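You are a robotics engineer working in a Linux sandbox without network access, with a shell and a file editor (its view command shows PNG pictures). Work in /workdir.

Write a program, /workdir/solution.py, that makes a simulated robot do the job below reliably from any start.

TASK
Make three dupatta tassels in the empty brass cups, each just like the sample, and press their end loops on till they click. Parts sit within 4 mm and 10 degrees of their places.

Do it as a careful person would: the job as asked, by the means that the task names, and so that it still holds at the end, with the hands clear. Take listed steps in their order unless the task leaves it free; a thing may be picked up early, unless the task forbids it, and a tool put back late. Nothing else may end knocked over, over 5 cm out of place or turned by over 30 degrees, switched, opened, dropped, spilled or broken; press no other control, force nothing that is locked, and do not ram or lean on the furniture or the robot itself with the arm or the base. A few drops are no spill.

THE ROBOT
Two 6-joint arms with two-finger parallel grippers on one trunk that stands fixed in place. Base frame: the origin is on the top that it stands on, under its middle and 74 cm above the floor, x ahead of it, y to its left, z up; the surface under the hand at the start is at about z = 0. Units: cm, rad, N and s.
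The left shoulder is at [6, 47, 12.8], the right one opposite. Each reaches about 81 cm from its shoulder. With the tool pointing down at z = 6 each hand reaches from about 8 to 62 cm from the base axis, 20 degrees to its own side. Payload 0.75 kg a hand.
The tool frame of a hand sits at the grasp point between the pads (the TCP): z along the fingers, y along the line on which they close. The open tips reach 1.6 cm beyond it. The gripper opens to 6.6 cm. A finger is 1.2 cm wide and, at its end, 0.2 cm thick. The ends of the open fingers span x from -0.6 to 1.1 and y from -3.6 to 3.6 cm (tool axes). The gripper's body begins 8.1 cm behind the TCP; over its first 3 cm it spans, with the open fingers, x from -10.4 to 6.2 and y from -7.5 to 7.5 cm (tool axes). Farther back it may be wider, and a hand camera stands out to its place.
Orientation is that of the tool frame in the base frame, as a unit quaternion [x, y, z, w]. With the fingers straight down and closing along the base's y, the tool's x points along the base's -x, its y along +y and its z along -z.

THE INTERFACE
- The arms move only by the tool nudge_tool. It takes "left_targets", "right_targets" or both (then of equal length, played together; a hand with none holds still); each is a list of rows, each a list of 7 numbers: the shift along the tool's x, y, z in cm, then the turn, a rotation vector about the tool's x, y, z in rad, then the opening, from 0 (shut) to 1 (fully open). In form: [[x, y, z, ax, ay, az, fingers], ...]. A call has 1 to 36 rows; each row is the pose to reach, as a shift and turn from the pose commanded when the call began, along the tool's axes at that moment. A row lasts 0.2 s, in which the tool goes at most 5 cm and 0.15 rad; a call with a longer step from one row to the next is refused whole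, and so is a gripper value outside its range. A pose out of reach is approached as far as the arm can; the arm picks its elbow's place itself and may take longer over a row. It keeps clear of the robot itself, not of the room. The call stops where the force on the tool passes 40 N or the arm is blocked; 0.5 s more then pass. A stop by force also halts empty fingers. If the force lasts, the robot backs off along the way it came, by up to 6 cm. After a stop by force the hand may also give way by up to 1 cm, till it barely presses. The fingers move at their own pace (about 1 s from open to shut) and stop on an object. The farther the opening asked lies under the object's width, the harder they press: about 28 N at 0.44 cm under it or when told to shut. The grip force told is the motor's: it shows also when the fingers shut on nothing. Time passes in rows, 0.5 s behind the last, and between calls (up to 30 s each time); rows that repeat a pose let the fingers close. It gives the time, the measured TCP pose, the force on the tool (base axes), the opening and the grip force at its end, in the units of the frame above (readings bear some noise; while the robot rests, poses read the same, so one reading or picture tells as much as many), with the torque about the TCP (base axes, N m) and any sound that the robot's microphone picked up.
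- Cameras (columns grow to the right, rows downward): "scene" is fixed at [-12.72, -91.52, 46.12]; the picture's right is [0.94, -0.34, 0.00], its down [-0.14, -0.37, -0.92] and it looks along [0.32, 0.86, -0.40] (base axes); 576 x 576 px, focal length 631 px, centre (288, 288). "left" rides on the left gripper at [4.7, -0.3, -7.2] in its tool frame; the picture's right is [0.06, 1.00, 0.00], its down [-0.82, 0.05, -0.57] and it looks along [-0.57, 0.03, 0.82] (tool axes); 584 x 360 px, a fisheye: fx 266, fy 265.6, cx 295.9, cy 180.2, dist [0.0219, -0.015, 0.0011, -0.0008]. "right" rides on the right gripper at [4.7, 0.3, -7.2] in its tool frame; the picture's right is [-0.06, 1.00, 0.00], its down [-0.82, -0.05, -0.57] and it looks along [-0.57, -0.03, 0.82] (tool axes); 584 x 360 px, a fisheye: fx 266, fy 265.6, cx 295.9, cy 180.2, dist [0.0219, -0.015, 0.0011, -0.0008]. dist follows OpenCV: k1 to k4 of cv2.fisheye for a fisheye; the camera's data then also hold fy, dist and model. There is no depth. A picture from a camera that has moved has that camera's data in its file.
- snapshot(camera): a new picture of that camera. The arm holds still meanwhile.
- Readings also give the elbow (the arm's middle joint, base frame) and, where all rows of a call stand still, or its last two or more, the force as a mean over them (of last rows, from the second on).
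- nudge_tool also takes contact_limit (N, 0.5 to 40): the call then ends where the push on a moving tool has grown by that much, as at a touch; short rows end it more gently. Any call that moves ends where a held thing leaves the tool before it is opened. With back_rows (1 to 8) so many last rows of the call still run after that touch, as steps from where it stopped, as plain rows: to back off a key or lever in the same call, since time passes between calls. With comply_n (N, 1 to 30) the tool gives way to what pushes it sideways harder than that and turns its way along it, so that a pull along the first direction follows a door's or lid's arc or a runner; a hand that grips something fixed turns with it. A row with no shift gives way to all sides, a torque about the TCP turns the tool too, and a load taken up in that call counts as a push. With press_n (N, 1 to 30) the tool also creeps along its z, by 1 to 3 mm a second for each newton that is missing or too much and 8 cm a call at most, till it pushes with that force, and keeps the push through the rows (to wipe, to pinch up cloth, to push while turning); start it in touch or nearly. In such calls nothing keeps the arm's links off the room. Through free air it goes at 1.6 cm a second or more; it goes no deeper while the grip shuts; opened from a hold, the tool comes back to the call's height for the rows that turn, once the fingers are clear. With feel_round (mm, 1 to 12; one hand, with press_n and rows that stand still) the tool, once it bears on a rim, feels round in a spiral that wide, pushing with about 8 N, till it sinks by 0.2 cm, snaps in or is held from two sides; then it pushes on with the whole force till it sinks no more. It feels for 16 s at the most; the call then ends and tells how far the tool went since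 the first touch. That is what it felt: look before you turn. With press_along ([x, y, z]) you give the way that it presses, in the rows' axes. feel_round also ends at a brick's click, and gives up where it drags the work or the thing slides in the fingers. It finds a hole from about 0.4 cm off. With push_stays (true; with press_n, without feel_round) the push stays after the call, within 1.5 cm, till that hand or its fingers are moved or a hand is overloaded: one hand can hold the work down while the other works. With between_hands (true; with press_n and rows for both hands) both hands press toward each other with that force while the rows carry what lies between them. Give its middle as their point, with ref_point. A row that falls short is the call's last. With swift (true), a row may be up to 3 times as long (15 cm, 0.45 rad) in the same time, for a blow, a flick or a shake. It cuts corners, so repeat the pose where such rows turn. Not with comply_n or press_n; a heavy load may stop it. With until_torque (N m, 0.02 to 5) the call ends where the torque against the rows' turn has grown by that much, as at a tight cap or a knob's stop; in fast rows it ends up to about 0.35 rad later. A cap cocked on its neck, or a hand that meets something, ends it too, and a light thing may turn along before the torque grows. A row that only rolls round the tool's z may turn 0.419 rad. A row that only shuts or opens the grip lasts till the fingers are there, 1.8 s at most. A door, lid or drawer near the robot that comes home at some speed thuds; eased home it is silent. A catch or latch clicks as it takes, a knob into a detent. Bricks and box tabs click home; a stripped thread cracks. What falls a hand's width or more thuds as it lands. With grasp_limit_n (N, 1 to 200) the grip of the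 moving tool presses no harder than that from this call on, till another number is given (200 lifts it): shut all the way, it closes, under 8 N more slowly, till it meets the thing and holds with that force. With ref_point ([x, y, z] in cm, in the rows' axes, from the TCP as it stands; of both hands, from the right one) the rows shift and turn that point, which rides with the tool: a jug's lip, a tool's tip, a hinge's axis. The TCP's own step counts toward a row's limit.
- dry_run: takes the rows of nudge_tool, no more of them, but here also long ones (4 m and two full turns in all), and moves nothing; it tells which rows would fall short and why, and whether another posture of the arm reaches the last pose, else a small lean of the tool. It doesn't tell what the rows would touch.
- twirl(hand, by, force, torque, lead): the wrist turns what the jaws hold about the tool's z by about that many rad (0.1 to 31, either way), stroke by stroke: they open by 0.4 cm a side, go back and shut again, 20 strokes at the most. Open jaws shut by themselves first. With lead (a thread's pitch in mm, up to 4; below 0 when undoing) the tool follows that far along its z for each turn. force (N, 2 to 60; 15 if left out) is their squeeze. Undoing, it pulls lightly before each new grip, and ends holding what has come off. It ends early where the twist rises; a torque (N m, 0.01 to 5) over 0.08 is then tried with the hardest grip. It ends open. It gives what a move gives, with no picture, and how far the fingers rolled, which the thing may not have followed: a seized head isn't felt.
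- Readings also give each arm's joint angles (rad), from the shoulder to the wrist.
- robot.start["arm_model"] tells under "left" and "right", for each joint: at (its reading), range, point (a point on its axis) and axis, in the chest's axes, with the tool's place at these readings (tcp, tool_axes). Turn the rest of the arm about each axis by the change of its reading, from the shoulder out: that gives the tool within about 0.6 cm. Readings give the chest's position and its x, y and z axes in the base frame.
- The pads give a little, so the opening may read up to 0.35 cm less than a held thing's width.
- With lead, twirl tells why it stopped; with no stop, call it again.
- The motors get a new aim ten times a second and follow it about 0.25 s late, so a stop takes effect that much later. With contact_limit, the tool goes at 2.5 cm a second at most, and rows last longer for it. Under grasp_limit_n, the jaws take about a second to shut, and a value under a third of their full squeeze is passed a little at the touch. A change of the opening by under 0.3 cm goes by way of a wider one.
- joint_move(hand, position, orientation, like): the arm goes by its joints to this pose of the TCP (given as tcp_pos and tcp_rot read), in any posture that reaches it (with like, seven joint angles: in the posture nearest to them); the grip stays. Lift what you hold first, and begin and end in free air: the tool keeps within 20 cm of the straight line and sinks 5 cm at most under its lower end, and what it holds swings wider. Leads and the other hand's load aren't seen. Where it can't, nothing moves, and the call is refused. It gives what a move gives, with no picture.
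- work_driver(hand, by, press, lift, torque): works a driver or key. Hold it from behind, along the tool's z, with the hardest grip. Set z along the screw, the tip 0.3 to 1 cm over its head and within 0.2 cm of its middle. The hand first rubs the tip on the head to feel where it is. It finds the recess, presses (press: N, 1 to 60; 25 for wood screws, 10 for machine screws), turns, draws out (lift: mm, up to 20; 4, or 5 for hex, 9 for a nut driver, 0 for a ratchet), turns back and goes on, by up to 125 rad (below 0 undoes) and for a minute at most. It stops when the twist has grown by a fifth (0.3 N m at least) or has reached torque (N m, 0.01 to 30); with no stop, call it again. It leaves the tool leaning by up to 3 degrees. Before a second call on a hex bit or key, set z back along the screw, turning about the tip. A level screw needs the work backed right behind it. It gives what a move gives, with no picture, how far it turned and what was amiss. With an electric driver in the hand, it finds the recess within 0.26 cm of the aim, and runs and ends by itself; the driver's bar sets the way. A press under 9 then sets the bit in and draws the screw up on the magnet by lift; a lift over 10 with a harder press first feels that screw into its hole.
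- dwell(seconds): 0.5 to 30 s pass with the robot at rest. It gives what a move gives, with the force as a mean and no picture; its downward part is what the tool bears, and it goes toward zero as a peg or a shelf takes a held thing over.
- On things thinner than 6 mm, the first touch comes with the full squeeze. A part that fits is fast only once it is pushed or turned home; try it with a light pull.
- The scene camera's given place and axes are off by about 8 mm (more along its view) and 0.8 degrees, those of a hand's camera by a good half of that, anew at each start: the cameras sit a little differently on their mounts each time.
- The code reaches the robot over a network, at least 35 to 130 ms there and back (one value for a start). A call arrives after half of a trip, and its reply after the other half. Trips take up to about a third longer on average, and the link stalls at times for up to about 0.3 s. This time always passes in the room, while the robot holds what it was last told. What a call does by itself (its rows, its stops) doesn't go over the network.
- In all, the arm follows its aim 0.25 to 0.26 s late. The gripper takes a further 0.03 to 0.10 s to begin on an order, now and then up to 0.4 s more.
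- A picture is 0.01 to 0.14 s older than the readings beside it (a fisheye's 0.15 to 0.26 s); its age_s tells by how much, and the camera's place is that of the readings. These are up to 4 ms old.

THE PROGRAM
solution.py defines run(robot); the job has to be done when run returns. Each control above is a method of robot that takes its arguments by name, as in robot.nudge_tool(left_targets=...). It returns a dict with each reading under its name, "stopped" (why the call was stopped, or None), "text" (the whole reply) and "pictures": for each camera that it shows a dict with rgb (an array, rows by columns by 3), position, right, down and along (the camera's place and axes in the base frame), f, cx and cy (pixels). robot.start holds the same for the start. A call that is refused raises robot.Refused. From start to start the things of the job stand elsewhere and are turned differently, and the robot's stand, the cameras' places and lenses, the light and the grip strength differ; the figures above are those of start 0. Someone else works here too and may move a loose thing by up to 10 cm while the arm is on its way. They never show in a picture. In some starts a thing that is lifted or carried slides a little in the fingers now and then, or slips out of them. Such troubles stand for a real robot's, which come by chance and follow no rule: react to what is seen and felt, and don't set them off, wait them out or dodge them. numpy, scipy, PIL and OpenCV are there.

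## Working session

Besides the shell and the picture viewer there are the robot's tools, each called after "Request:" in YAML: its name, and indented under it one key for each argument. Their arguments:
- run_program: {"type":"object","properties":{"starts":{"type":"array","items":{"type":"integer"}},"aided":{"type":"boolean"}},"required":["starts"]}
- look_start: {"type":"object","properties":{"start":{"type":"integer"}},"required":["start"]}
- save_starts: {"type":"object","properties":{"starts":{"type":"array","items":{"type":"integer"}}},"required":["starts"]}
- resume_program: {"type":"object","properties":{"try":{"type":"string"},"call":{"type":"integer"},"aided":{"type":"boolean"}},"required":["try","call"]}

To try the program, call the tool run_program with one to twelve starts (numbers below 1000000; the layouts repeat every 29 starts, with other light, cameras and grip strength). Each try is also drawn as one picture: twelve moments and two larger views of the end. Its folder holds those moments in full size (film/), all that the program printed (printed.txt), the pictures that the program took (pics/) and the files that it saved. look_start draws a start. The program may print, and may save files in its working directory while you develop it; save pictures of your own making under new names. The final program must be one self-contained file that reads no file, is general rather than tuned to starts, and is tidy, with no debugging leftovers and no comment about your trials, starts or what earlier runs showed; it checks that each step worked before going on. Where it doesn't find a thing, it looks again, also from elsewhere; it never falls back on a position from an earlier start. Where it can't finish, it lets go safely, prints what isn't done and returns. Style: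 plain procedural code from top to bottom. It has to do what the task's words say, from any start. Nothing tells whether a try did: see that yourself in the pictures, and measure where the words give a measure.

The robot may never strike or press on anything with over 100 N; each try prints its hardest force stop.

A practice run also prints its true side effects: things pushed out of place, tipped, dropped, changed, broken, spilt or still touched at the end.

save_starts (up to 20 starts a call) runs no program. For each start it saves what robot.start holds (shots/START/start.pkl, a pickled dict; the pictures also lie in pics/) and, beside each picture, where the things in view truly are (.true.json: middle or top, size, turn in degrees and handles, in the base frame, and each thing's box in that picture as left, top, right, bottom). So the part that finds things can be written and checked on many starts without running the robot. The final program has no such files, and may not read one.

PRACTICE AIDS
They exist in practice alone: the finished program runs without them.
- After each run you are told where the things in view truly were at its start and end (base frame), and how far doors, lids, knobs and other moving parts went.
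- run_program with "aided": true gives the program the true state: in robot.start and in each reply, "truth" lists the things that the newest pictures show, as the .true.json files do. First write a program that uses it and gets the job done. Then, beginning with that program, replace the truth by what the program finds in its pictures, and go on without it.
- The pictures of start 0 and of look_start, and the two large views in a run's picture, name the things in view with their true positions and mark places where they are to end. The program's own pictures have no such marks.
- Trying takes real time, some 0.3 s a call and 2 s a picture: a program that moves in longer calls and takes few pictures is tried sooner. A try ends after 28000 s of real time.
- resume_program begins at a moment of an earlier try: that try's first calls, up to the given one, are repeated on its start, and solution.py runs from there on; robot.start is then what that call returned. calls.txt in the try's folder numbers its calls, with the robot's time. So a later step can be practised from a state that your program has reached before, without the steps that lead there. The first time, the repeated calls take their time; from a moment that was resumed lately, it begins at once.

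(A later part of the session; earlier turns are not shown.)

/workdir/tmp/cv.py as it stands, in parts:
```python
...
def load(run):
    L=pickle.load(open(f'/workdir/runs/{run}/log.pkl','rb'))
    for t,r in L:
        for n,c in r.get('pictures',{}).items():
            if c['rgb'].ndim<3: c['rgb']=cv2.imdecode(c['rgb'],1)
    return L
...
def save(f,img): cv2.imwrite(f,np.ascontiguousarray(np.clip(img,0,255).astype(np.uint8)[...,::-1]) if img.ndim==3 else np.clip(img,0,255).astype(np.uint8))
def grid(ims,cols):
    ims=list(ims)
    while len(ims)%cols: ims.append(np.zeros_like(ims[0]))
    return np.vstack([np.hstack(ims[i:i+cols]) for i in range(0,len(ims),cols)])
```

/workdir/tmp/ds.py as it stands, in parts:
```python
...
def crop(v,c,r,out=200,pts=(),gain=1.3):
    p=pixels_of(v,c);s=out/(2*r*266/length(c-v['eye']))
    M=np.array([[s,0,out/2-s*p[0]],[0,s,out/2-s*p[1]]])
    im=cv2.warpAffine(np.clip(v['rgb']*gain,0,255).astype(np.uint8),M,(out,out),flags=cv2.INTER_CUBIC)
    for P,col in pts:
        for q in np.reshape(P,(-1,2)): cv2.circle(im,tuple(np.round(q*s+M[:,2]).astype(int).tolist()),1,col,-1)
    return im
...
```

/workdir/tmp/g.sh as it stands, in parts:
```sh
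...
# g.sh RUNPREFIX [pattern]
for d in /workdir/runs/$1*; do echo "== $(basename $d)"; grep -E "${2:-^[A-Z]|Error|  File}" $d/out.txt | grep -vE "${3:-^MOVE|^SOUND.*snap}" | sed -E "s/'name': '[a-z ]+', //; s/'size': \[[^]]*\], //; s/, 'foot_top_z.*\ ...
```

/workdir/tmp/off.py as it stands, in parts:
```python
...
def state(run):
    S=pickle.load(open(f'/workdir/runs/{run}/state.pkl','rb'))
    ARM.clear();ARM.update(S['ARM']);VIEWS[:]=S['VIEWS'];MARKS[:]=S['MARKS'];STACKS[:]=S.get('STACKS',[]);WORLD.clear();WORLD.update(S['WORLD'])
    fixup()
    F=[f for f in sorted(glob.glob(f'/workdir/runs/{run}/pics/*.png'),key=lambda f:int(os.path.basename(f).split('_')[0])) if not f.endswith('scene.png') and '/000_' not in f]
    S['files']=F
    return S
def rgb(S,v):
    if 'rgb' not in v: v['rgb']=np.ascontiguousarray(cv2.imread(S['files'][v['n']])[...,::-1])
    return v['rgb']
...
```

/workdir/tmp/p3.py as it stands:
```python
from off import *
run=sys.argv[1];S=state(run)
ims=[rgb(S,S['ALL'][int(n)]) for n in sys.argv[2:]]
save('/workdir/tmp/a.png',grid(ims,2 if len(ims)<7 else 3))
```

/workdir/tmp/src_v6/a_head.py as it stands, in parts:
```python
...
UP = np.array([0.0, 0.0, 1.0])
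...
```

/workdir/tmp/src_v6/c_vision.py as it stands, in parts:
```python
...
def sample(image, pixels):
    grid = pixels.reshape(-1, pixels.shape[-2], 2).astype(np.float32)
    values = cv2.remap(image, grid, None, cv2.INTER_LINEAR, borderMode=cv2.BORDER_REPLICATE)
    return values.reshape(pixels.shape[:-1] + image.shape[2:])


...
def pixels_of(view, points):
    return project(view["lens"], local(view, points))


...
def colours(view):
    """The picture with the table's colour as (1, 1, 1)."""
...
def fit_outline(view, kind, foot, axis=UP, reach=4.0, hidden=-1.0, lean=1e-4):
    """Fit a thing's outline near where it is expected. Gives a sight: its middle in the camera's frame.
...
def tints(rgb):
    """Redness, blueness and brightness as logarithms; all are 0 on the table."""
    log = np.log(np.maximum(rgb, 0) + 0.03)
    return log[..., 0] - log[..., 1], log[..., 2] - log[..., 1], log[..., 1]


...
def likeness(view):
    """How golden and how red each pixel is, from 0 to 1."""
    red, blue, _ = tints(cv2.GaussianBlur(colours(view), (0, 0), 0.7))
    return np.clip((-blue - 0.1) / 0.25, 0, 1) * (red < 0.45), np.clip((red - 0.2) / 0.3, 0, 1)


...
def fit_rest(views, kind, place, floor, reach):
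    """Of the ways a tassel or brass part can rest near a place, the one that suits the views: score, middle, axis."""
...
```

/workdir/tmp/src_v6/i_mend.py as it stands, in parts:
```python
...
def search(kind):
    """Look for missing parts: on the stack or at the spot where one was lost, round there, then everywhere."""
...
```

View /workdir/tmp/a.png

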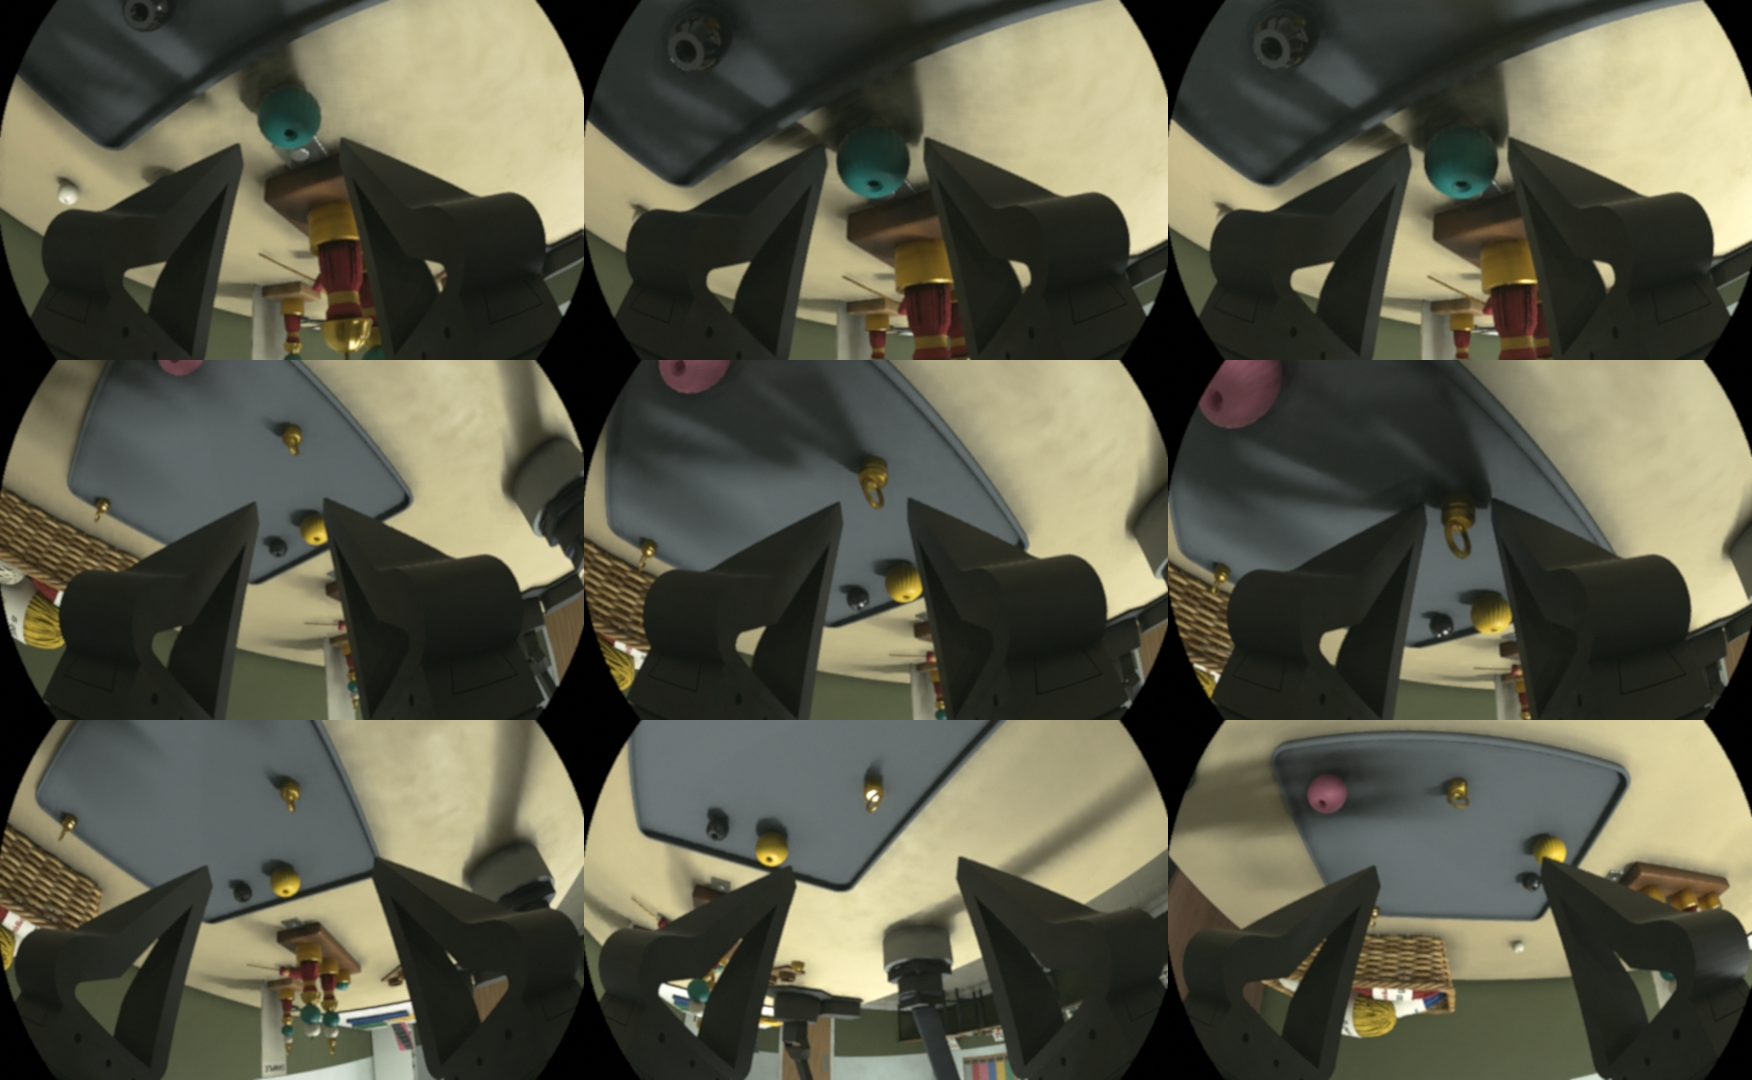

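```bash
cd /workdir; grep -h -A1 "^  rest" runs/01[2-8]*/out.txt | grep -v '^--' | paste - - | sed -E "s/'name': '[a-z ]+', //; s/'size': \[[^]]*\], //; s/, 'foot_top_z.*\}/}/; s/array\(//g; s/  +/ /g" | cut -c1-200 | sort -k5,5 -k2,2n; cat tmp/ds.py; ls tmp/*.pkl
```

```text
 rest 0.87 3	EXAMINED cap [ 13.79 -30.76 1.32] ([ 14.1 , -30.49, 1.2 ]), [0., 0., 1.])) {'centre': [14.0, -30.3, 1.2], 'yaw': 8.0, 'tilt': 0} call 153 pic 47
 rest 0.9 3	EXAMINED cap [ 17.85 -23.43 0.92] ([ 17.84, -23.55, 0.92]), [-0.75, -0.31, -0.59])) {'centre': [18.9, -23.1, 0.9], 'yaw': -155.0, 'tilt': 126} call 247 pic 84
 rest 0.91 3	EXAMINED cap [46.26 0.51 0.92] ([45.87, 0.36, 0.8 ]), [ 0., -0., -1.])) {'centre': [45.8, 0.9, 0.8], 'yaw': 92.0, 'tilt': 180} call 185 pic 63
 rest 0.92 3	EXAMINED cap [53.67 -4.43 0.92] ([53.68, -4.42, 0.92]), [ 0.57, -0.57, -0.59])) {'centre': [53.6, -4.3, 0.9], 'yaw': 131.0, 'tilt': 126} call 232 pic 79
 rest 0.93 3	EXAMINED cap [ 18. -15. 0.8] ([ 17.91, -15.17, 0.8 ]), [0., 0., 1.])) {'centre': [18.8, -14.8, 0.8], 'yaw': -139.0, 'tilt': 0} call 271 pic 92
 rest 0.94 3	EXAMINED cap [19.27 8.95 0.8 ] ([19.28, 8.97, 0.8 ]), [0., 0., 1.])) {'centre': [19.3, 8.9, 0.8], 'yaw': -99.0, 'tilt': 0} call 221 pic 73
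 rest 0.94 3	EXAMINED cap [20.83 16.75 0.92] ([20.9 , 16.83, 0.8 ]), [0., 0., 1.])) {'centre': [20.6, 17.2, 0.8], 'yaw': 73.0, 'tilt': 0} call 241 pic 62
 rest 0.96 1	EXAMINED cap [49.14 5.12 0.8 ] ([49.21, 5.13, 0.8 ]), [0., 0., 1.])) {'centre': [48.5, 5.4, 0.8], 'yaw': -103.0, 'tilt': 0} call 172 pic 59
 rest 0.96 3	EXAMINED cap [12. 21. 0.8] ([11.88, 21.3 , 0.92]), [ 0.57, -0.57, -0.59])) {'centre': [11.9, 21.3, 0.9], 'yaw': 132.0, 'tilt': 126} call 257 pic 87
 rest 0.96 3	EXAMINED cap [21. 9. 0.8] ([20.8 , 8.65, 0.8 ]), [0., 0., 1.])) {'centre': [20.8, 8.6, 0.8], 'yaw': 83.0, 'tilt': 0} call 286 pic 60
 rest 0.97 3	EXAMINED cap [ 50.03 -11.89 0.8 ] ([ 50.05, -11.91, 0.8 ]), [0., 0., 1.])) {'centre': [49.5, -11.6, 0.8], 'yaw': -57.0, 'tilt': 0} call 183 pic 66
 rest 0.97 3	EXAMINED cap [21. 0. 0.8] ([21.05, -0.04, 0.8 ]), [0., 0., 1.])) {'centre': [21.1, -0.1, 0.8], 'yaw': 179.0, 'tilt': 0} call 476 pic 96
 rest 0.98 3	EXAMINED cap [12. 21. 0.8] ([12.03, 21.12, 0.8 ]), [0., 0., 1.])) {'centre': [12.0, 21.1, 0.8], 'yaw': -47.0, 'tilt': 0} call 281 pic 95
 rest 0.98 3	EXAMINED cap [12.31 17.35 0.8 ] ([12.29, 17.3 , 0.8 ]), [0., 0., 1.])) {'centre': [12.0, 17.6, 0.8], 'yaw': 69.0, 'tilt': 0} call 256 pic 68
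 rest 0.0 3	EXAMINED loop [ 48.92 -12.74 0.69] None {'centre': [35.4, -28.0, 1.7], 'yaw': -169.0, 'tilt': 0} call 1140 pic 340
 rest 0.45 3	EXAMINED loop [37.39 13.39 0.65] None {'centre': [27.5, 10.0, 15.2], 'yaw': -91.0, 'tilt': 0} call 1112 pic 327
 rest 0.55 3	EXAMINED loop [ 18.2 -20.06 1.05] None {'centre': [18.3, -19.6, 1.7], 'yaw': -99.0, 'tilt': 0} call 1079 pic 312
 rest 0.58 3	EXAMINED loop [26.53 17.11 2.29] None {'centre': [27.5, 10.0, 15.2], 'yaw': -91.0, 'tilt': 0} call 1104 pic 323
 rest 0.61 3	EXAMINED loop [46.94 7.66 0.63] ([46.3 , 7.87, 0.63]), [ 0. , -1. , -0.03])) {'centre': [43.8, 1.7, 1.3], 'yaw': 83.0, 'tilt': 0} call 129 pic 47
 rest 0.62 3	EXAMINED loop [12.68 18.74 0.62] None {'centre': [27.5, 10.0, 15.2], 'yaw': -91.0, 'tilt': 0} call 1090 pic 317
 rest 0.76 3	EXAMINED loop [15. -6. 0.65] ([14.92, -5.69, 0.63]), [-0.38, 0.92, -0.03])) {'centre': [14.7, -5.0, 0.6], 'yaw': -160.0, 'tilt': 101} call 158 pic 55
 rest 0.77 3	EXAMINED loop [ 38.9 -12.29 0.65] ([ 38.9 , -12.2 , 0.63]), [-0.38, 0.92, -0.03])) {'centre': [38.7, -11.1, 0.6], 'yaw': -159.0, 'tilt': 91} call 131 pic 47
 rest 0.78 3	EXAMINED loop [20.99 13.31 0.65] ([21. , 13.37, 0.63]), [-0.26, -0.97, -0.03])) {'centre': [20.9, 12.7, 0.5], 'yaw': -5.0, 'tilt': 108} call 183 pic 62
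 rest 0.79 3	EXAMINED loop [17.92 -2.95 0.63] ([17.63, -2.93, 0.63]), [-0.38, -0.92, -0.03])) {'centre': [18.3, -3.1, 0.5], 'yaw': 162.0, 'tilt': 108} call 143 pic 52
 rest 0.79 3	EXAMINED loop [20.46 -0.9 0.65] ([20.44, -0.96, 0.63]), [-0.5 , -0.87, -0.03])) {'centre': [20.1, -1.4, 0.5], 'yaw': -38.0, 'tilt': 108} call 132 pic 47
 rest 0.79 3	EXAMINED loop [21. 15. 0.65] ([21.02, 13.3 , 0.63]), [-0.26, -0.97, -0.03])) {'centre': [20.9, 12.7, 0.5], 'yaw': -5.0, 'tilt': 108} call 165 pic 55
 rest 0.81 3	EXAMINED loop [15. -3. 0.65] ([15.13, -2.98, 0.65]), [0., 0., 1.])) {'centre': [15.1, -2.7, 1.3], 'yaw': 153.0, 'tilt': 0} call 157 pic 55
 rest 0.83 3	EXAMINED loop [18. -9. 0.65] ([18.09, -8.82, 0.65]), [0., 0., 1.])) {'centre': [17.5, -8.6, 1.3], 'yaw': -61.0, 'tilt': 0} call 159 pic 58
 rest 0.84 3	EXAMINED loop [15. -3. 0.65] ([15.08, -3.07, 0.65]), [0., 0., 1.])) {'centre': [15.0, -2.7, 1.3], 'yaw': -90.0, 'tilt': 0} call 1029 pic 296
 rest 0.84 3	EXAMINED loop [21. -3. 0.65] ([21.91, -2.37, 0.63]), [ 0.99, 0.13, -0.03])) {'centre': [23.3, -1.8, 0.6], 'yaw': -72.0, 'tilt': 101} call 195 pic 68
 rest 0.84 3	EXAMINED loop [37.62 -8.61 0.65] ([37.62, -8.61, 0.63]), [-0.13, 0.99, -0.03])) {'centre': [37.0, -7.7, 0.6], 'yaw': 1.0, 'tilt': 101} call 131 pic 47
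 rest 0.85 3	EXAMINED loop [15. -9. 0.65] ([15.24, -9.37, 0.65]), [0., 0., 1.])) {'centre': [16.1, -9.0, 1.3], 'yaw': 7.0, 'tilt': 0} call 223 pic 76
 rest 0.85 3	EXAMINED loop [15. 0. 0.65] ([13.2 , 0.63, 0.63]), [-0.87, -0.5 , -0.03])) {'centre': [13.4, 0.5, 0.6], 'yaw': 115.0, 'tilt': 91} call 168 pic 60
 rest 0.88 3	EXAMINED loop [15. -6. 0.65] ([15.1 , -6.31, 0.65]), [0., 0., 1.])) {'centre': [15.1, -6.2, 1.3], 'yaw': 153.0, 'tilt': 0} call 206 pic 71
 rest 0.89 3	EXAMINED loop [13.48 -3.36 0.63] ([13.48, -3.42, 0.63]), [-0.92, 0.38, -0.03])) {'centre': [12.9, -3.0, 0.6], 'yaw': -122.0, 'tilt': 101} call 129 pic 47
 rest 0.89 3	EXAMINED loop [15. -6. 0.65] ([14.54, -5.07, 0.63]), [-0.5 , 0.87, -0.03])) {'centre': [14.2, -4.4, 0.6], 'yaw': -154.0, 'tilt': 90} call 182 pic 63
 rest 0.91 3	EXAMINED loop [41.93 -7.34 0.65] ([41.79, -7.4 , 0.63]), [-0.87, -0.5 , -0.03])) {'centre': [40.7, -7.4, 0.6], 'yaw': -58.0, 'tilt': 91} call 134 pic 50
 rest 0.92 3	EXAMINED loop [15. 18. 0.65] ([15.23, 17.87, 0.65]), [0., 0., 1.])) {'centre': [14.5, 17.9, 1.3], 'yaw': -88.0, 'tilt': 0} call 160 pic 55
 rest 0.18 3	EXAMINED tassel [36.18 24.37 1.18] None {'centre': [34.4, 25.8, 6.4], 'yaw': -96.0, 'tilt': 0} call 100 pic 38
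 rest 0.58 3	EXAMINED tassel [18.23 9.25 1.18] ([18.45, 8.93, 1.18]), [ 0.71, -0.71, -0.07])) {'centre': [20.4, 7.3, 1.6], 'yaw': -130.0, 'tilt': 86} call 77 pic 31
 rest 0.59 3	EXAMINED tassel [12.23 20.91 1.18] ([12.43, 21.06, 1.18]), [ 0.71, 0.71, -0.07])) {'centre': [14.4, 23.3, 1.0], 'yaw': 136.0, 'tilt': 94} call 77 pic 31
 rest 0.65 3	EXAMINED tassel [36.01 5.6 1.18] ([36.03, 5.64, 1.18]), [-0.99, 0.13, -0.07])) {'centre': [32.7, 6.7, 1.8], 'yaw': -98.0, 'tilt': 85} call 77 pic 31
 rest 0.68 3	EXAMINED tassel [ 47.87 -14.81 1.18] ([ 47.78, -14.85, 1.18]), [-0.38, 0.92, -0.07])) {'centre': [46.1, -11.8, 1.2], 'yaw': -157.0, 'tilt': 90} call 78 pic 31
 rest 0.7 3	EXAMINED tassel [12.25 18.44 1.18] ([12.07, 18.52, 1.18]), [-0.96, 0.26, -0.07])) {'centre': [9.6, 19.4, 1.0], 'yaw': -112.0, 'tilt': 94} call 77 pic 31
 rest 0.72 3	EXAMINED tassel [18. 9. 3.25] ([17.1 , 9.76, 3.25]), [0., 0., 1.])) {'centre': [17.0, 9.9, 6.4], 'yaw': -123.0, 'tilt': 0} call 103 pic 39
 rest 0.75 3	EXAMINED tassel [15. 9. 3.25] ([14.38, 9.69, 3.25]), [0., 0., 1.])) {'centre': [14.2, 10.1, 6.4], 'yaw': 54.0, 'tilt': 0} call 104 pic 39
 rest 0.76 3	EXAMINED tassel [36.28 24.21 1.18] ([36.34, 24.13, 1.18]), [-0.5 , 0.86, -0.07])) {'centre': [34.1, 27.0, 1.0], 'yaw': -157.0, 'tilt': 94} call 78 pic 31
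 rest 0.77 3	EXAMINED tassel [18. 9. 3.25] ([17.72, 8.94, 3.25]), [0., 0., 1.])) {'centre': [18.3, 9.3, 6.4], 'yaw': 104.0, 'tilt': 0} call 102 pic 39
 rest 0.78 3	EXAMINED tassel [18. 9. 3.25] ([18.46, 8.75, 3.25]), [0., 0., 1.])) {'centre': [17.7, 8.9, 6.4], 'yaw': -87.0, 'tilt': 0} call 105 pic 39
 rest 0.82 3	EXAMINED tassel [12. 9. 3.25] ([12.31, 9.26, 3.25]), [0., 0., 1.])) {'centre': [12.3, 9.3, 6.4], 'yaw': 12.0, 'tilt': 0} call 106 pic 39
 rest 0.85 3	EXAMINED tassel [35.25 25.45 3.25] ([35.29, 25.61, 3.25]), [0., 0., 1.])) {'centre': [34.4, 25.8, 6.4], 'yaw': -96.0, 'tilt': 0} call 108 pic 42
# dataset of close views of parts with truth: list of (run, view, kind, foot, tilt, held)
from off import *
def dataset(runs,kinds,far=22):
    out=[]
    for run in runs:
        S=state(run);tc={h:ARM[h]['table colour'] for h in HANDS}
        T0=[t for c in S['CALLS'][:50] for t in c[2].get('truth',[])]
        P=[];G=[]
        for m in S['MARKS']:
            if 'count' in m:
                X=np.array([t['centre'][:2] for t in T0 if t['name']==NAME[m['kind']]]+[[99,99]]);d=X-m['foot'][:2];k=length(d).argmin()
                if length(d[k])<2.2: P.append(m['foot'][:2]);G.append(d[k])
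        P=np.c_[P,np.ones(len(P))];A=np.linalg.lstsq(P,np.array(G),rcond=None)[0]
        for v in S['ALL'][23:]:
            for t in S['CALLS'][v['call']-1][2].get('truth',[]):
                kind={b:a for a,b in NAME.items()}.get(t['name'])
                if kind in kinds:
                    c=np.array(t['centre']);c[:2]-=np.r_[c[:2],1]@A
                    if length(c-v['eye'])<far and in_sight(v,pixels_of(v,c),20) and not behind_fingers({**v,'rgb':np.zeros((360,584,3))},pixels_of(v,c)[None],0)[0] if (rgb(S,v) is not None) else 0:
                        held_=length(c-v['tcp'])<(6 if kind=='tassel' else 2) and v['width']<HOLD[kind][2]+.3
                        out.append(dict(run=run,view=v,kind=kind,foot=c-UP*TALL[kind]/2,tilt=t['tilt'],yaw=t['yaw'],held=held_,arm={h:dict(ARM[h]) for h in HANDS}))
            if not any(o['view'] is v for o in out): v.pop('rgb',None)
    return out
def use_(d): ARM.update(d['arm']);return d['view']
def crop(v,c,r,out=200,pts=(),gain=1.3):
    p=pixels_of(v,c);s=out/(2*r*266/length(c-v['eye']))
    M=np.array([[s,0,out/2-s*p[0]],[0,s,out/2-s*p[1]]])
    im=cv2.warpAffine(np.clip(v['rgb']*gain,0,255).astype(np.uint8),M,(out,out),flags=cv2.INTER_CUBIC)
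    for P,col in pts:
        for q in np.reshape(P,(-1,2)): cv2.circle(im,tuple(np.round(q*s+M[:,2]).astype(int).tolist()),1,col,-1)
    return im
if __name__=='__main__':
    D=dataset([f'010_start{s}' for s in (0,2,5,7,15,22)],('pearl','bead','cap','loop'),16)
    from collections import Counter
    print(Counter((d['kind'],d['held']) for d in D))
    for k in('pearl','bead','cap','loop'): pickle.dump([d for d in D if d['kind']==k],open(f'/workdir/tmp/ds_{k}.pkl','wb'))
tmp/b4.pkl
tmp/cal.pkl
tmp/cal0.pkl
tmp/cal11.pkl
tmp/cal15.pkl
tmp/cal2.pkl
tmp/cal22.pkl
tmp/cal5.pkl
tmp/cal6.pkl
tmp/cal7.pkl
tmp/dryfeat.pkl
tmp/ds_bead.pkl
tmp/ds_cap.pkl
tmp/ds_drop.pkl
tmp/ds_heldloop.pkl
tmp/ds_loop.pkl
tmp/ds_pearl.pkl
tmp/lags.pkl
tmp/mount.pkl
tmp/obs.pkl
```

```bash
cd /workdir/tmp; cat > q11.py <<'E'
from ds import *
np.set_printoptions(suppress=True,precision=2,linewidth=200)
S=state('018_start3')
V=[S['ALL'][n] for n in(309,310,311)]
for v in V: rgb(S,v)
p=np.array([18.27,-19.98,.4+.65])
ims=[]
for v in V:
    g=likeness(v)[0]
    print(fit_rest([v],'loop',p,.4,.5), (lambda s:s and (s['match'],s['tints']))(fit_outline(v,'loop',p-.65*UP,reach=10)))
    ims.append(crop(v,p,2.5,300));ims.append(crop({**v,'rgb':np.dstack([g*255]*3)},p,2.5,300,gain=1))
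    red,blue,_=tints(cv2.GaussianBlur(colours(v),(0,0),.7));ims.append(crop({**v,'rgb':np.dstack([128-blue*250]*3)},p,2.5,300,gain=1))
    print(sample(blue,pixels_of(v,p+np.array([[2,2,-.6],[-2,2,-.6]]))))
save('/workdir/tmp/a.png',grid(ims,3))
E
rm -f a.png; python3 q11.py
```

```text
(np.float32(0.59852946), array([ 18.29, -19.94,   1.05]), array([0., 0., 1.])) (np.float64(0.9117647058823529), array([ 0.06, -0.36, -0.95], dtype=float32))
[0.24 0.23]
(np.float32(0.47645697), array([ 18.21, -19.96,   1.05]), array([0., 0., 1.])) (np.float64(0.9428571428571428), array([ 0.08, -0.41, -0.72], dtype=float32))
[0.24 0.23]
(np.float32(0.57920325), array([ 18.37, -20.01,   1.05]), array([0., 0., 1.])) (np.float64(0.8275862068965517), array([ 0.06, -0.35, -0.87], dtype=float32))
[0.24 0.24]
```

View /workdir/tmp/a.png

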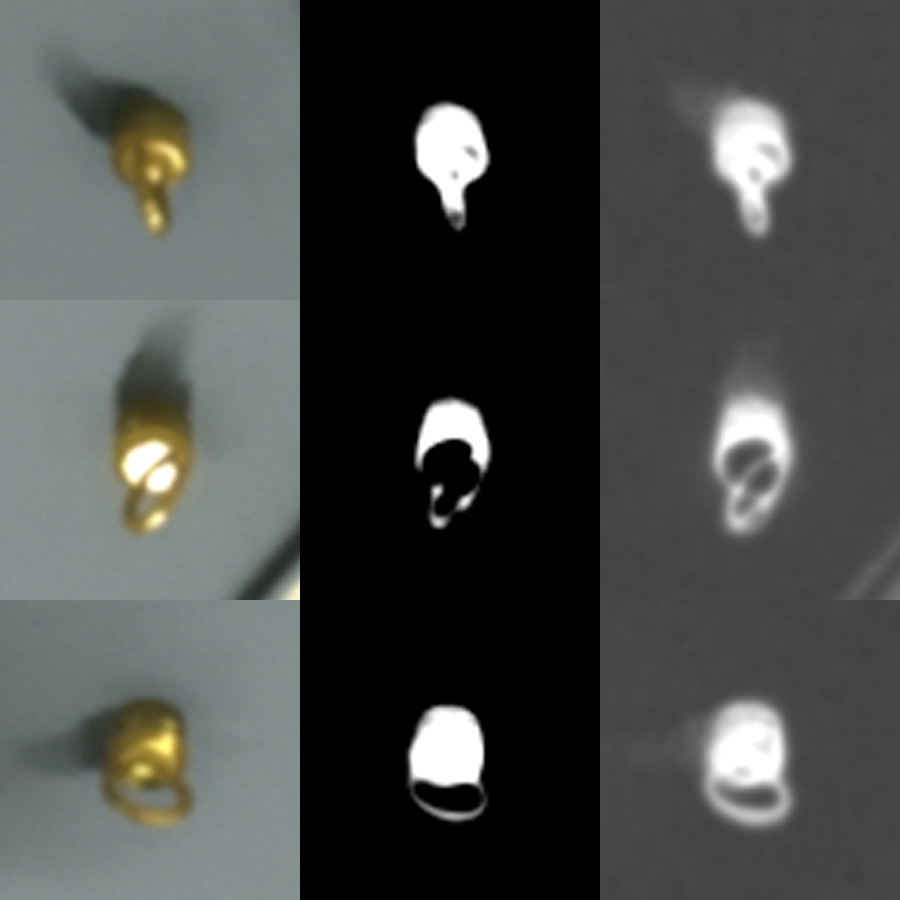

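```bash
cd /workdir/tmp; rm -f a.png; python3 p3.py 018_start3 57 79 80 81 89 90 130 131 158; sed -n '/^MOVE cap \[12.29/,/^REVIEWED/p' ../runs/018_start3/out.txt | grep -E "sight|located|tip|entered|REV" | cut -c1-200 | head -60
```

```text
   sight cap (1.0, 1.0, 0.01, array([ 0.17, -0.69, -0.68], dtype=float32))
  located [ 0.01 -0.    0.  ] | T-e [-0.3  0.3 -0. ] tilt 0
   sight cap (0.9, 1.0, 0.008, array([ 0.16, -0.69, -0.61], dtype=float32))
  located [0.02 0.04 0.  ] | T-e [-0.31  0.26 -0.  ] tilt 0
   sight cap (0.86, 1.0, 0.003, array([ 0.16, -0.67, -0.62], dtype=float32))
  located [-0.04  0.03  0.  ] | T-e [-0.27  0.23 -0.  ] tilt 0
   sight tassel (0.31, 0.4, -0.003, array([ 0.76,  0.2 , -1.22], dtype=float32))
   sight tassel (0.33, 0.38, -0.008, array([ 0.75,  0.2 , -1.18], dtype=float32))
   sight tassel (0.4, 0.38, -0.005, array([ 0.75,  0.2 , -1.24], dtype=float32))
   sight tassel (0.5, 0.35, -0.007, array([ 0.84,  0.25, -1.16], dtype=float32))
   sight tassel (0.62, 0.32, 0.011, array([ 0.84,  0.24, -1.16], dtype=float32))
  located [-0.18  0.6   0.  ] | T-e [-0.33 -6.46 -0.05] tilt 0
  tip None guess [ 0.12 -0.54 12.9 ] 0.35 | T-tip [-0.4  -6.11] tilt 0
   sight tassel (0.5, 0.45, 0.004, array([ 0.82,  0.23, -1.24], dtype=float32))
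   sight tassel (0.39, 0.45, -0.015, array([ 0.82,  0.23, -1.24], dtype=float32))
   sight tassel (0.5, 0.45, 0.005, array([ 0.82,  0.23, -1.24], dtype=float32))
   sight tassel (0.44, 0.45, 0.008, array([ 0.82,  0.23, -1.23], dtype=float32))
   sight tassel (0.56, 0.45, 0.023, array([ 0.82,  0.23, -1.23], dtype=float32))
  located [0.48 0.16 0.  ] | T-e [-0.2  -6.62 -0.05] tilt 0
  entered True [-0.07  0.05 -0.93] pin moved [-0.35  0.47  0.  ] | T-e [-0.24  0.34 -0.07] tilt 0
   sight tassel (0.62, 0.32, 0.008, array([ 0.85,  0.25, -1.18], dtype=float32))
  located [ 0.27 -0.03  0.  ] | T-e [-0.47 -6.59 -0.05] tilt 0
  tip None guess [ 0.54 -0.16 12.9 ] 0.35 | T-tip [-0.82 -6.49] tilt 0
   sight tassel (0.53, 0.42, 0.006, array([ 0.83,  0.23, -1.2 ], dtype=float32))
   sight tassel (0.29, 0.42, -0.008, array([ 0.71,  0.14, -1.27], dtype=float32))
   sight tassel (0.53, 0.42, 0.003, array([ 0.83,  0.23, -1.2 ], dtype=float32))
   sight tassel (0.47, 0.42, 0.011, array([ 0.83,  0.23, -1.2 ], dtype=float32))
   sight tassel (0.53, 0.42, 0.012, array([ 0.83,  0.23, -1.21], dtype=float32))
   sight tassel (0.53, 0.42, 0.008, array([ 0.83,  0.23, -1.21], dtype=float32))
   sight tassel (0.53, 0.42, 0.002, array([ 0.83,  0.23, -1.2 ], dtype=float32))
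  entered True [ 0.01 -0.01 -0.82] pin moved None | T-e [-0.23  0.42 -0.08] tilt 0
   sight tassel (0.62, 0.32, 0.01, array([ 0.84,  0.24, -1.16], dtype=float32))
  located [-0.03 -0.05  0.  ] | T-e [-0.45 -6.54 -0.05] tilt 0
  tip None guess [ 0.46 -0.3  12.9 ] 0.35 | T-tip [-0.74 -6.35] tilt 0
   sight tassel (0.53, 0.42, 0.014, array([ 0.8 ,  0.23, -1.19], dtype=float32))
   sight tassel (0.39, 0.45, -0.009, array([ 0.79,  0.23, -1.2 ], dtype=float32))
   sight tassel (0.39, 0.45, -0.005, array([ 0.8 ,  0.23, -1.2 ], dtype=float32))
   sight tassel (0.47, 0.42, 0.001, array([ 0.8 ,  0.22, -1.2 ], dtype=float32))
   sight tassel (0.53, 0.42, 0.031, array([ 0.8 ,  0.23, -1.2 ], dtype=float32))
   sight tassel (0.53, 0.42, 0.015, array([ 0.8 ,  0.23, -1.19], dtype=float32))
   sight tassel (0.39, 0.45, -0.013, array([ 0.8 ,  0.23, -1.2 ], dtype=float32))
  entered True [-0.15  0.02 -0.85] pin moved None | T-e [-0.22  0.35 -0.05] tilt 1
   sight tassel (0.62, 0.32, 0.008, array([ 0.84,  0.24, -1.17], dtype=float32))
  located [0.04 0.05 0.  ] | T-e [-0.48 -6.59 -0.05] tilt 0
  tip None guess [ 0.56 -0.16 12.9 ] 0.35 | T-tip [-0.84 -6.49] tilt 0
   sight tassel (0.47, 0.42, 0.005, array([ 0.82,  0.23, -1.19], dtype=float32))
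   sight tassel (0.28, 0.45, 0.021, array([ 0.67,  0.17, -1.24], dtype=float32))
   sight tassel (0.47, 0.42, 0.004, array([ 0.82,  0.23, -1.19], dtype=float32))
   sight tassel (0.47, 0.42, 0.005, array([ 0.82,  0.23, -1.19], dtype=float32))
   sight tassel (0.53, 0.42, 0.02, array([ 0.82,  0.23, -1.19], dtype=float32))
   sight tassel (0.47, 0.42, 0.005, array([ 0.82,  0.23, -1.19], dtype=float32))
   sight tassel (0.47, 0.42, 0.003, array([ 0.82,  0.23, -1.19], dtype=float32))
  entered True [-0.07 -0.01 -0.93] pin moved None | T-e [-0.26  0.4  -0.07] tilt 0
   sight tassel (0.5, 0.35, 0.009, array([ 0.85,  0.23, -1.17], dtype=float32))
   sight tassel (0.57, 0.35, 0.004, array([ 0.84,  0.23, -1.17], dtype=float32))
  located [-0.75 -0.14  0.  ] | T-e [-0.33 -6.46 -0.05] tilt 0
  tip None guess [ 0.15 -0.54 12.9 ] 0.35 | T-tip [-0.43 -6.1 ] tilt 0
   sight tassel (0.5, 0.45, 0.012, array([ 0.8 ,  0.22, -1.22], dtype=float32))
   sight tassel (0.44, 0.45, -0.012, array([ 0.81,  0.22, -1.23], dtype=float32))
   sight tassel (0.5, 0.45, 0.011, array([ 0.79,  0.22, -1.22], dtype=float32))
```

View /workdir/tmp/a.png

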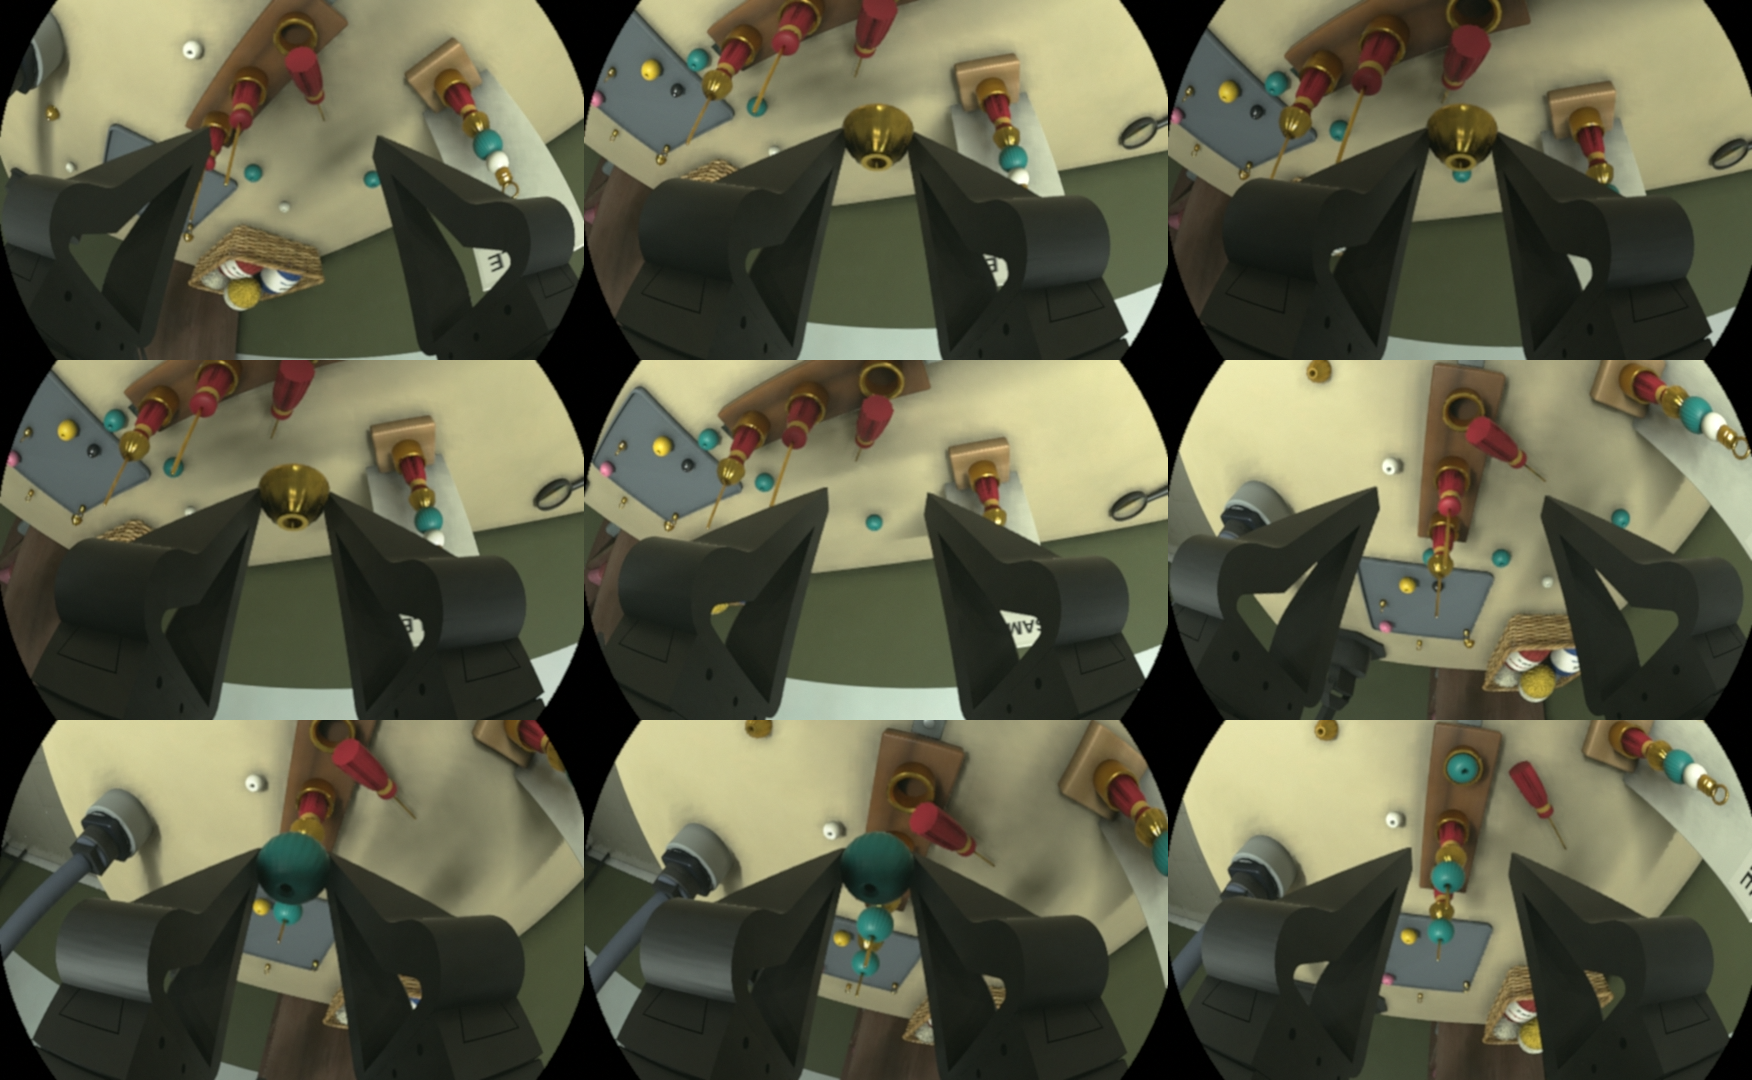

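```bash
cd /workdir/tmp; cat > q12.py <<'E'
import re,glob,sys,numpy as np
np.set_printoptions(suppress=True,precision=2,linewidth=200)
def vec(s): return np.array([float(x) for x in s.split()])
R=[]
for f in sorted(glob.glob(f'/workdir/runs/{sys.argv[1]}*/out.txt')):
    if '018_start3' in f: continue
    L=open(f).read().split('\n')
    for i,l in enumerate(L):
        if l.startswith('MOVE'): kind=l.split()[1]
        if l.startswith('  tip'): sh=float(re.search(r'guess \[.*?\] ([\d.]+)',l).group(1))
        if l.startswith('  entered'):
            m=re.search(r'entered (\w+) \[(.*?)\] pin moved (None|\[.*?\])',l)
            d=np.nan if m.group(3)=='None' else np.linalg.norm(vec(m.group(3)[1:-1]))*sh
            R.append((kind,d,'MISSED' in L[i+1],l.split('tilt')[-1],f[14:25]))
for k in('cap','bead','pearl','loop'):
    print(k,np.sort([r[1] for r in R if r[0]==k]))
    print([r for r in R if r[0]==k and r[2]])
E
python3 q12.py '01[0678]'; grep -h MISSED ../runs/01[0678]*/out.txt | cut -c1-120 | head -40; cat > q13.py <<'E'
import pickle,glob
for f in sorted(glob.glob('/workdir/runs/01[68]*/state.pkl')):
    C=pickle.load(open(f,'rb'))['CALLS']
    print(f[14:25],[(n,r['heard']) for n,k,r,a in C if r.get('heard') and n!='nudge_tool'], [sorted(r) for n,k,r,a in C if n=='snapshot'][0] if '018_start1/' in f else '')
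E
python3 q13.py
```

```text
cap [0.02 0.02 0.02 0.02 0.02 0.02 0.02 0.02 0.03 0.03 0.03 0.03 0.03 0.03 0.04 0.04 0.04 0.04 0.04 0.04 0.04 0.04 0.05 0.05 0.05 0.05 0.05 0.06 0.06 0.07 0.07 0.07 0.08 0.08  nan  nan  nan  nan]
[]
bead [0.02 0.02 0.02 0.02 0.02 0.02 0.02 0.02 0.03 0.03 0.03 0.03 0.03 0.03 0.03 0.03 0.03 0.04 0.04 0.04 0.04 0.05 0.05 0.05 0.05 0.05 0.05 0.06 0.06 0.06 0.07 0.07 0.11 0.11  nan]
[]
pearl [0.01 0.01 0.01 0.01 0.02 0.02 0.02 0.02 0.02 0.03 0.03 0.03 0.03 0.03 0.04 0.05 0.05 0.05 0.05 0.06 0.07 0.07 0.08 0.08 0.08 0.09 0.13 0.15 0.16]
[]
loop [0.   0.   0.01 0.02 0.02 0.03 0.03 0.03 0.03 0.04 0.04 0.04 0.05 0.06 0.06 0.07 0.08 0.08 0.1  0.11 0.12 0.14 0.19 0.21 0.22 0.36  nan  nan]
[]
  MISSED [ 0.09 -0.11  2.02] | T-e [-0.73  1.03  0.03] tilt 1
  MISSED [ 0.16 -0.06  2.  ] | T-e [-0.84  1.03  0.05] tilt 1
  MISSED [0.15 0.03 2.27] | T-e [-0.88  1.08  0.08] tilt 2
  MISSED [ 0.1  -0.05  1.53] | T-e [-1.03  0.87  0.02] tilt 1
  MISSED [-0.   -0.15 -0.15] | T-e [-0.85  0.92  0.15] tilt 1
  MISSED [ 0.11 -0.12  2.03] | T-e [-0.46  0.75  0.02] tilt 1
  MISSED [ 0.08 -0.15  2.  ] | T-e [-0.19  0.07  0.15] tilt 1
  MISSED [ 0.07 -0.09  1.99] | T-e [-0.22  0.16  0.06] tilt 2
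  MISSED [ 0.09 -0.07  2.19] | T-e [-0.29  0.09  0.06] tilt 2
  MISSED [ 0.11 -0.05  1.77] | T-e [-0.25 -0.04 -0.02] tilt 0
  MISSED [ 0.04  0.08 -0.69] | T-e [-0.03 -0.07 -0.01] tilt 0
  MISSED [0.19 0.03 0.09] | T-e [-0.19  0.3  -0.04] tilt 23
  MISSED [ 0.15 -0.2   0.08] | T-e [-0.19  0.24 -0.03] tilt 23
  MISSED [-0.08  0.09  0.08] | T-e [-0.24  0.27 -0.03] tilt 23
  MISSED [ 0.17 -0.28  0.06] | T-e [-0.2   0.24 -0.01] tilt 23
  MISSED [-0.28  0.37 -0.21] | T-e [-0.16  0.22  0.06] tilt 26
  MISSED [ 0.31 -0.37 -0.01] | T-e [-0.24  0.36  0.06] tilt 26
  MISSED [0.11 0.01 0.09] | T-e [-0.04  0.37 -0.04] tilt 16
  MISSED [0.05 0.01 0.08] | T-e [-0.01  0.32 -0.03] tilt 16
  MISSED [-0.02  0.21 -0.62] | T-e [-0.53  0.2   0.02] tilt 2
  MISSED [ 1.34 -2.44 -3.57] | T-e [-0.07 -0.33  0.58] tilt 31
  MISSED [-0.09  0.09 -0.68] | T-e [ 0.4   0.31 -0.02] tilt 0
  MISSED [ 0.05 -0.11 -0.05] | T-e [ 0.29  0.27 -0.05] tilt 3
  MISSED [-0.   -0.17 -0.04] | T-e [ 0.38  0.33 -0.06] tilt 4
  MISSED [-0.07  0.15 -0.18] | T-e [ 0.29  0.29 -0.02] tilt 5
  MISSED [ 0.09 -0.34 -0.1 ] | T-e [ 0.34  0.32 -0.  ] tilt 7
  MISSED [-0.12  0.32 -0.  ] | T-e [ 0.32  0.28 -0.1 ] tilt 2
  MISSED [ 0.31 -0.38  0.09] | T-e [ 0.41  0.32 -0.09] tilt 2
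  MISSED [-0.02  0.02 -0.03] | T-e [-0.33  0.14  0.03] tilt 1
  MISSED [-0.15  0.07 -0.03] | T-e [-0.19  0.3  -0.07] tilt 4
  MISSED [-0.14 -0.25 -0.18] | T-e [-0.2   0.28 -0.12] tilt 4
  MISSED [ 0.15  0.13 -0.  ] | T-e [-0.21  0.21 -0.1 ] tilt 4
  MISSED [-0.3  -0.23  0.08] | T-e [-0.22  0.24 -0.08] tilt 4
  MISSED [ 0.21  0.34 -0.  ] | T-e [-0.24  0.27 -0.1 ] tilt 4
  MISSED [-0.13  0.12  0.04] | T-e [-0.22  0.22 -0.04] tilt 4
  MISSED [ 0.09  0.11 -0.01] | T-e [-0.23  0.26  0.01] tilt 1
  MISSED [-0.03  0.03 -0.9 ] | T-e [ 0.   -0.09 -0.3 ] tilt 41
  MISSED [ 0.09 -0.02 -0.57] | T-e [-0.1   0.14 -0.13] tilt 42
  MISSED [-0.08  0.16 -0.7 ] | T-e [-0.1   0.13 -0.  ] tilt 36
  MISSED [ 0.22 -0.09 -0.83] | T-e [-0.34  0.54  0.23] tilt 35
016_start0/ [] 
016_start11 [] 
016_start22 [] 
016_start4/ [] 
016_start7/ [] 
018_start1/ [] ['stopped', 'taken', 'text', 'truth']
018_start10 [] 
018_start14 [] 
018_start16 [] 
018_start3/ [] 
018_start4/ [] 
018_start8/ [] 
018_start9/ [] 
```

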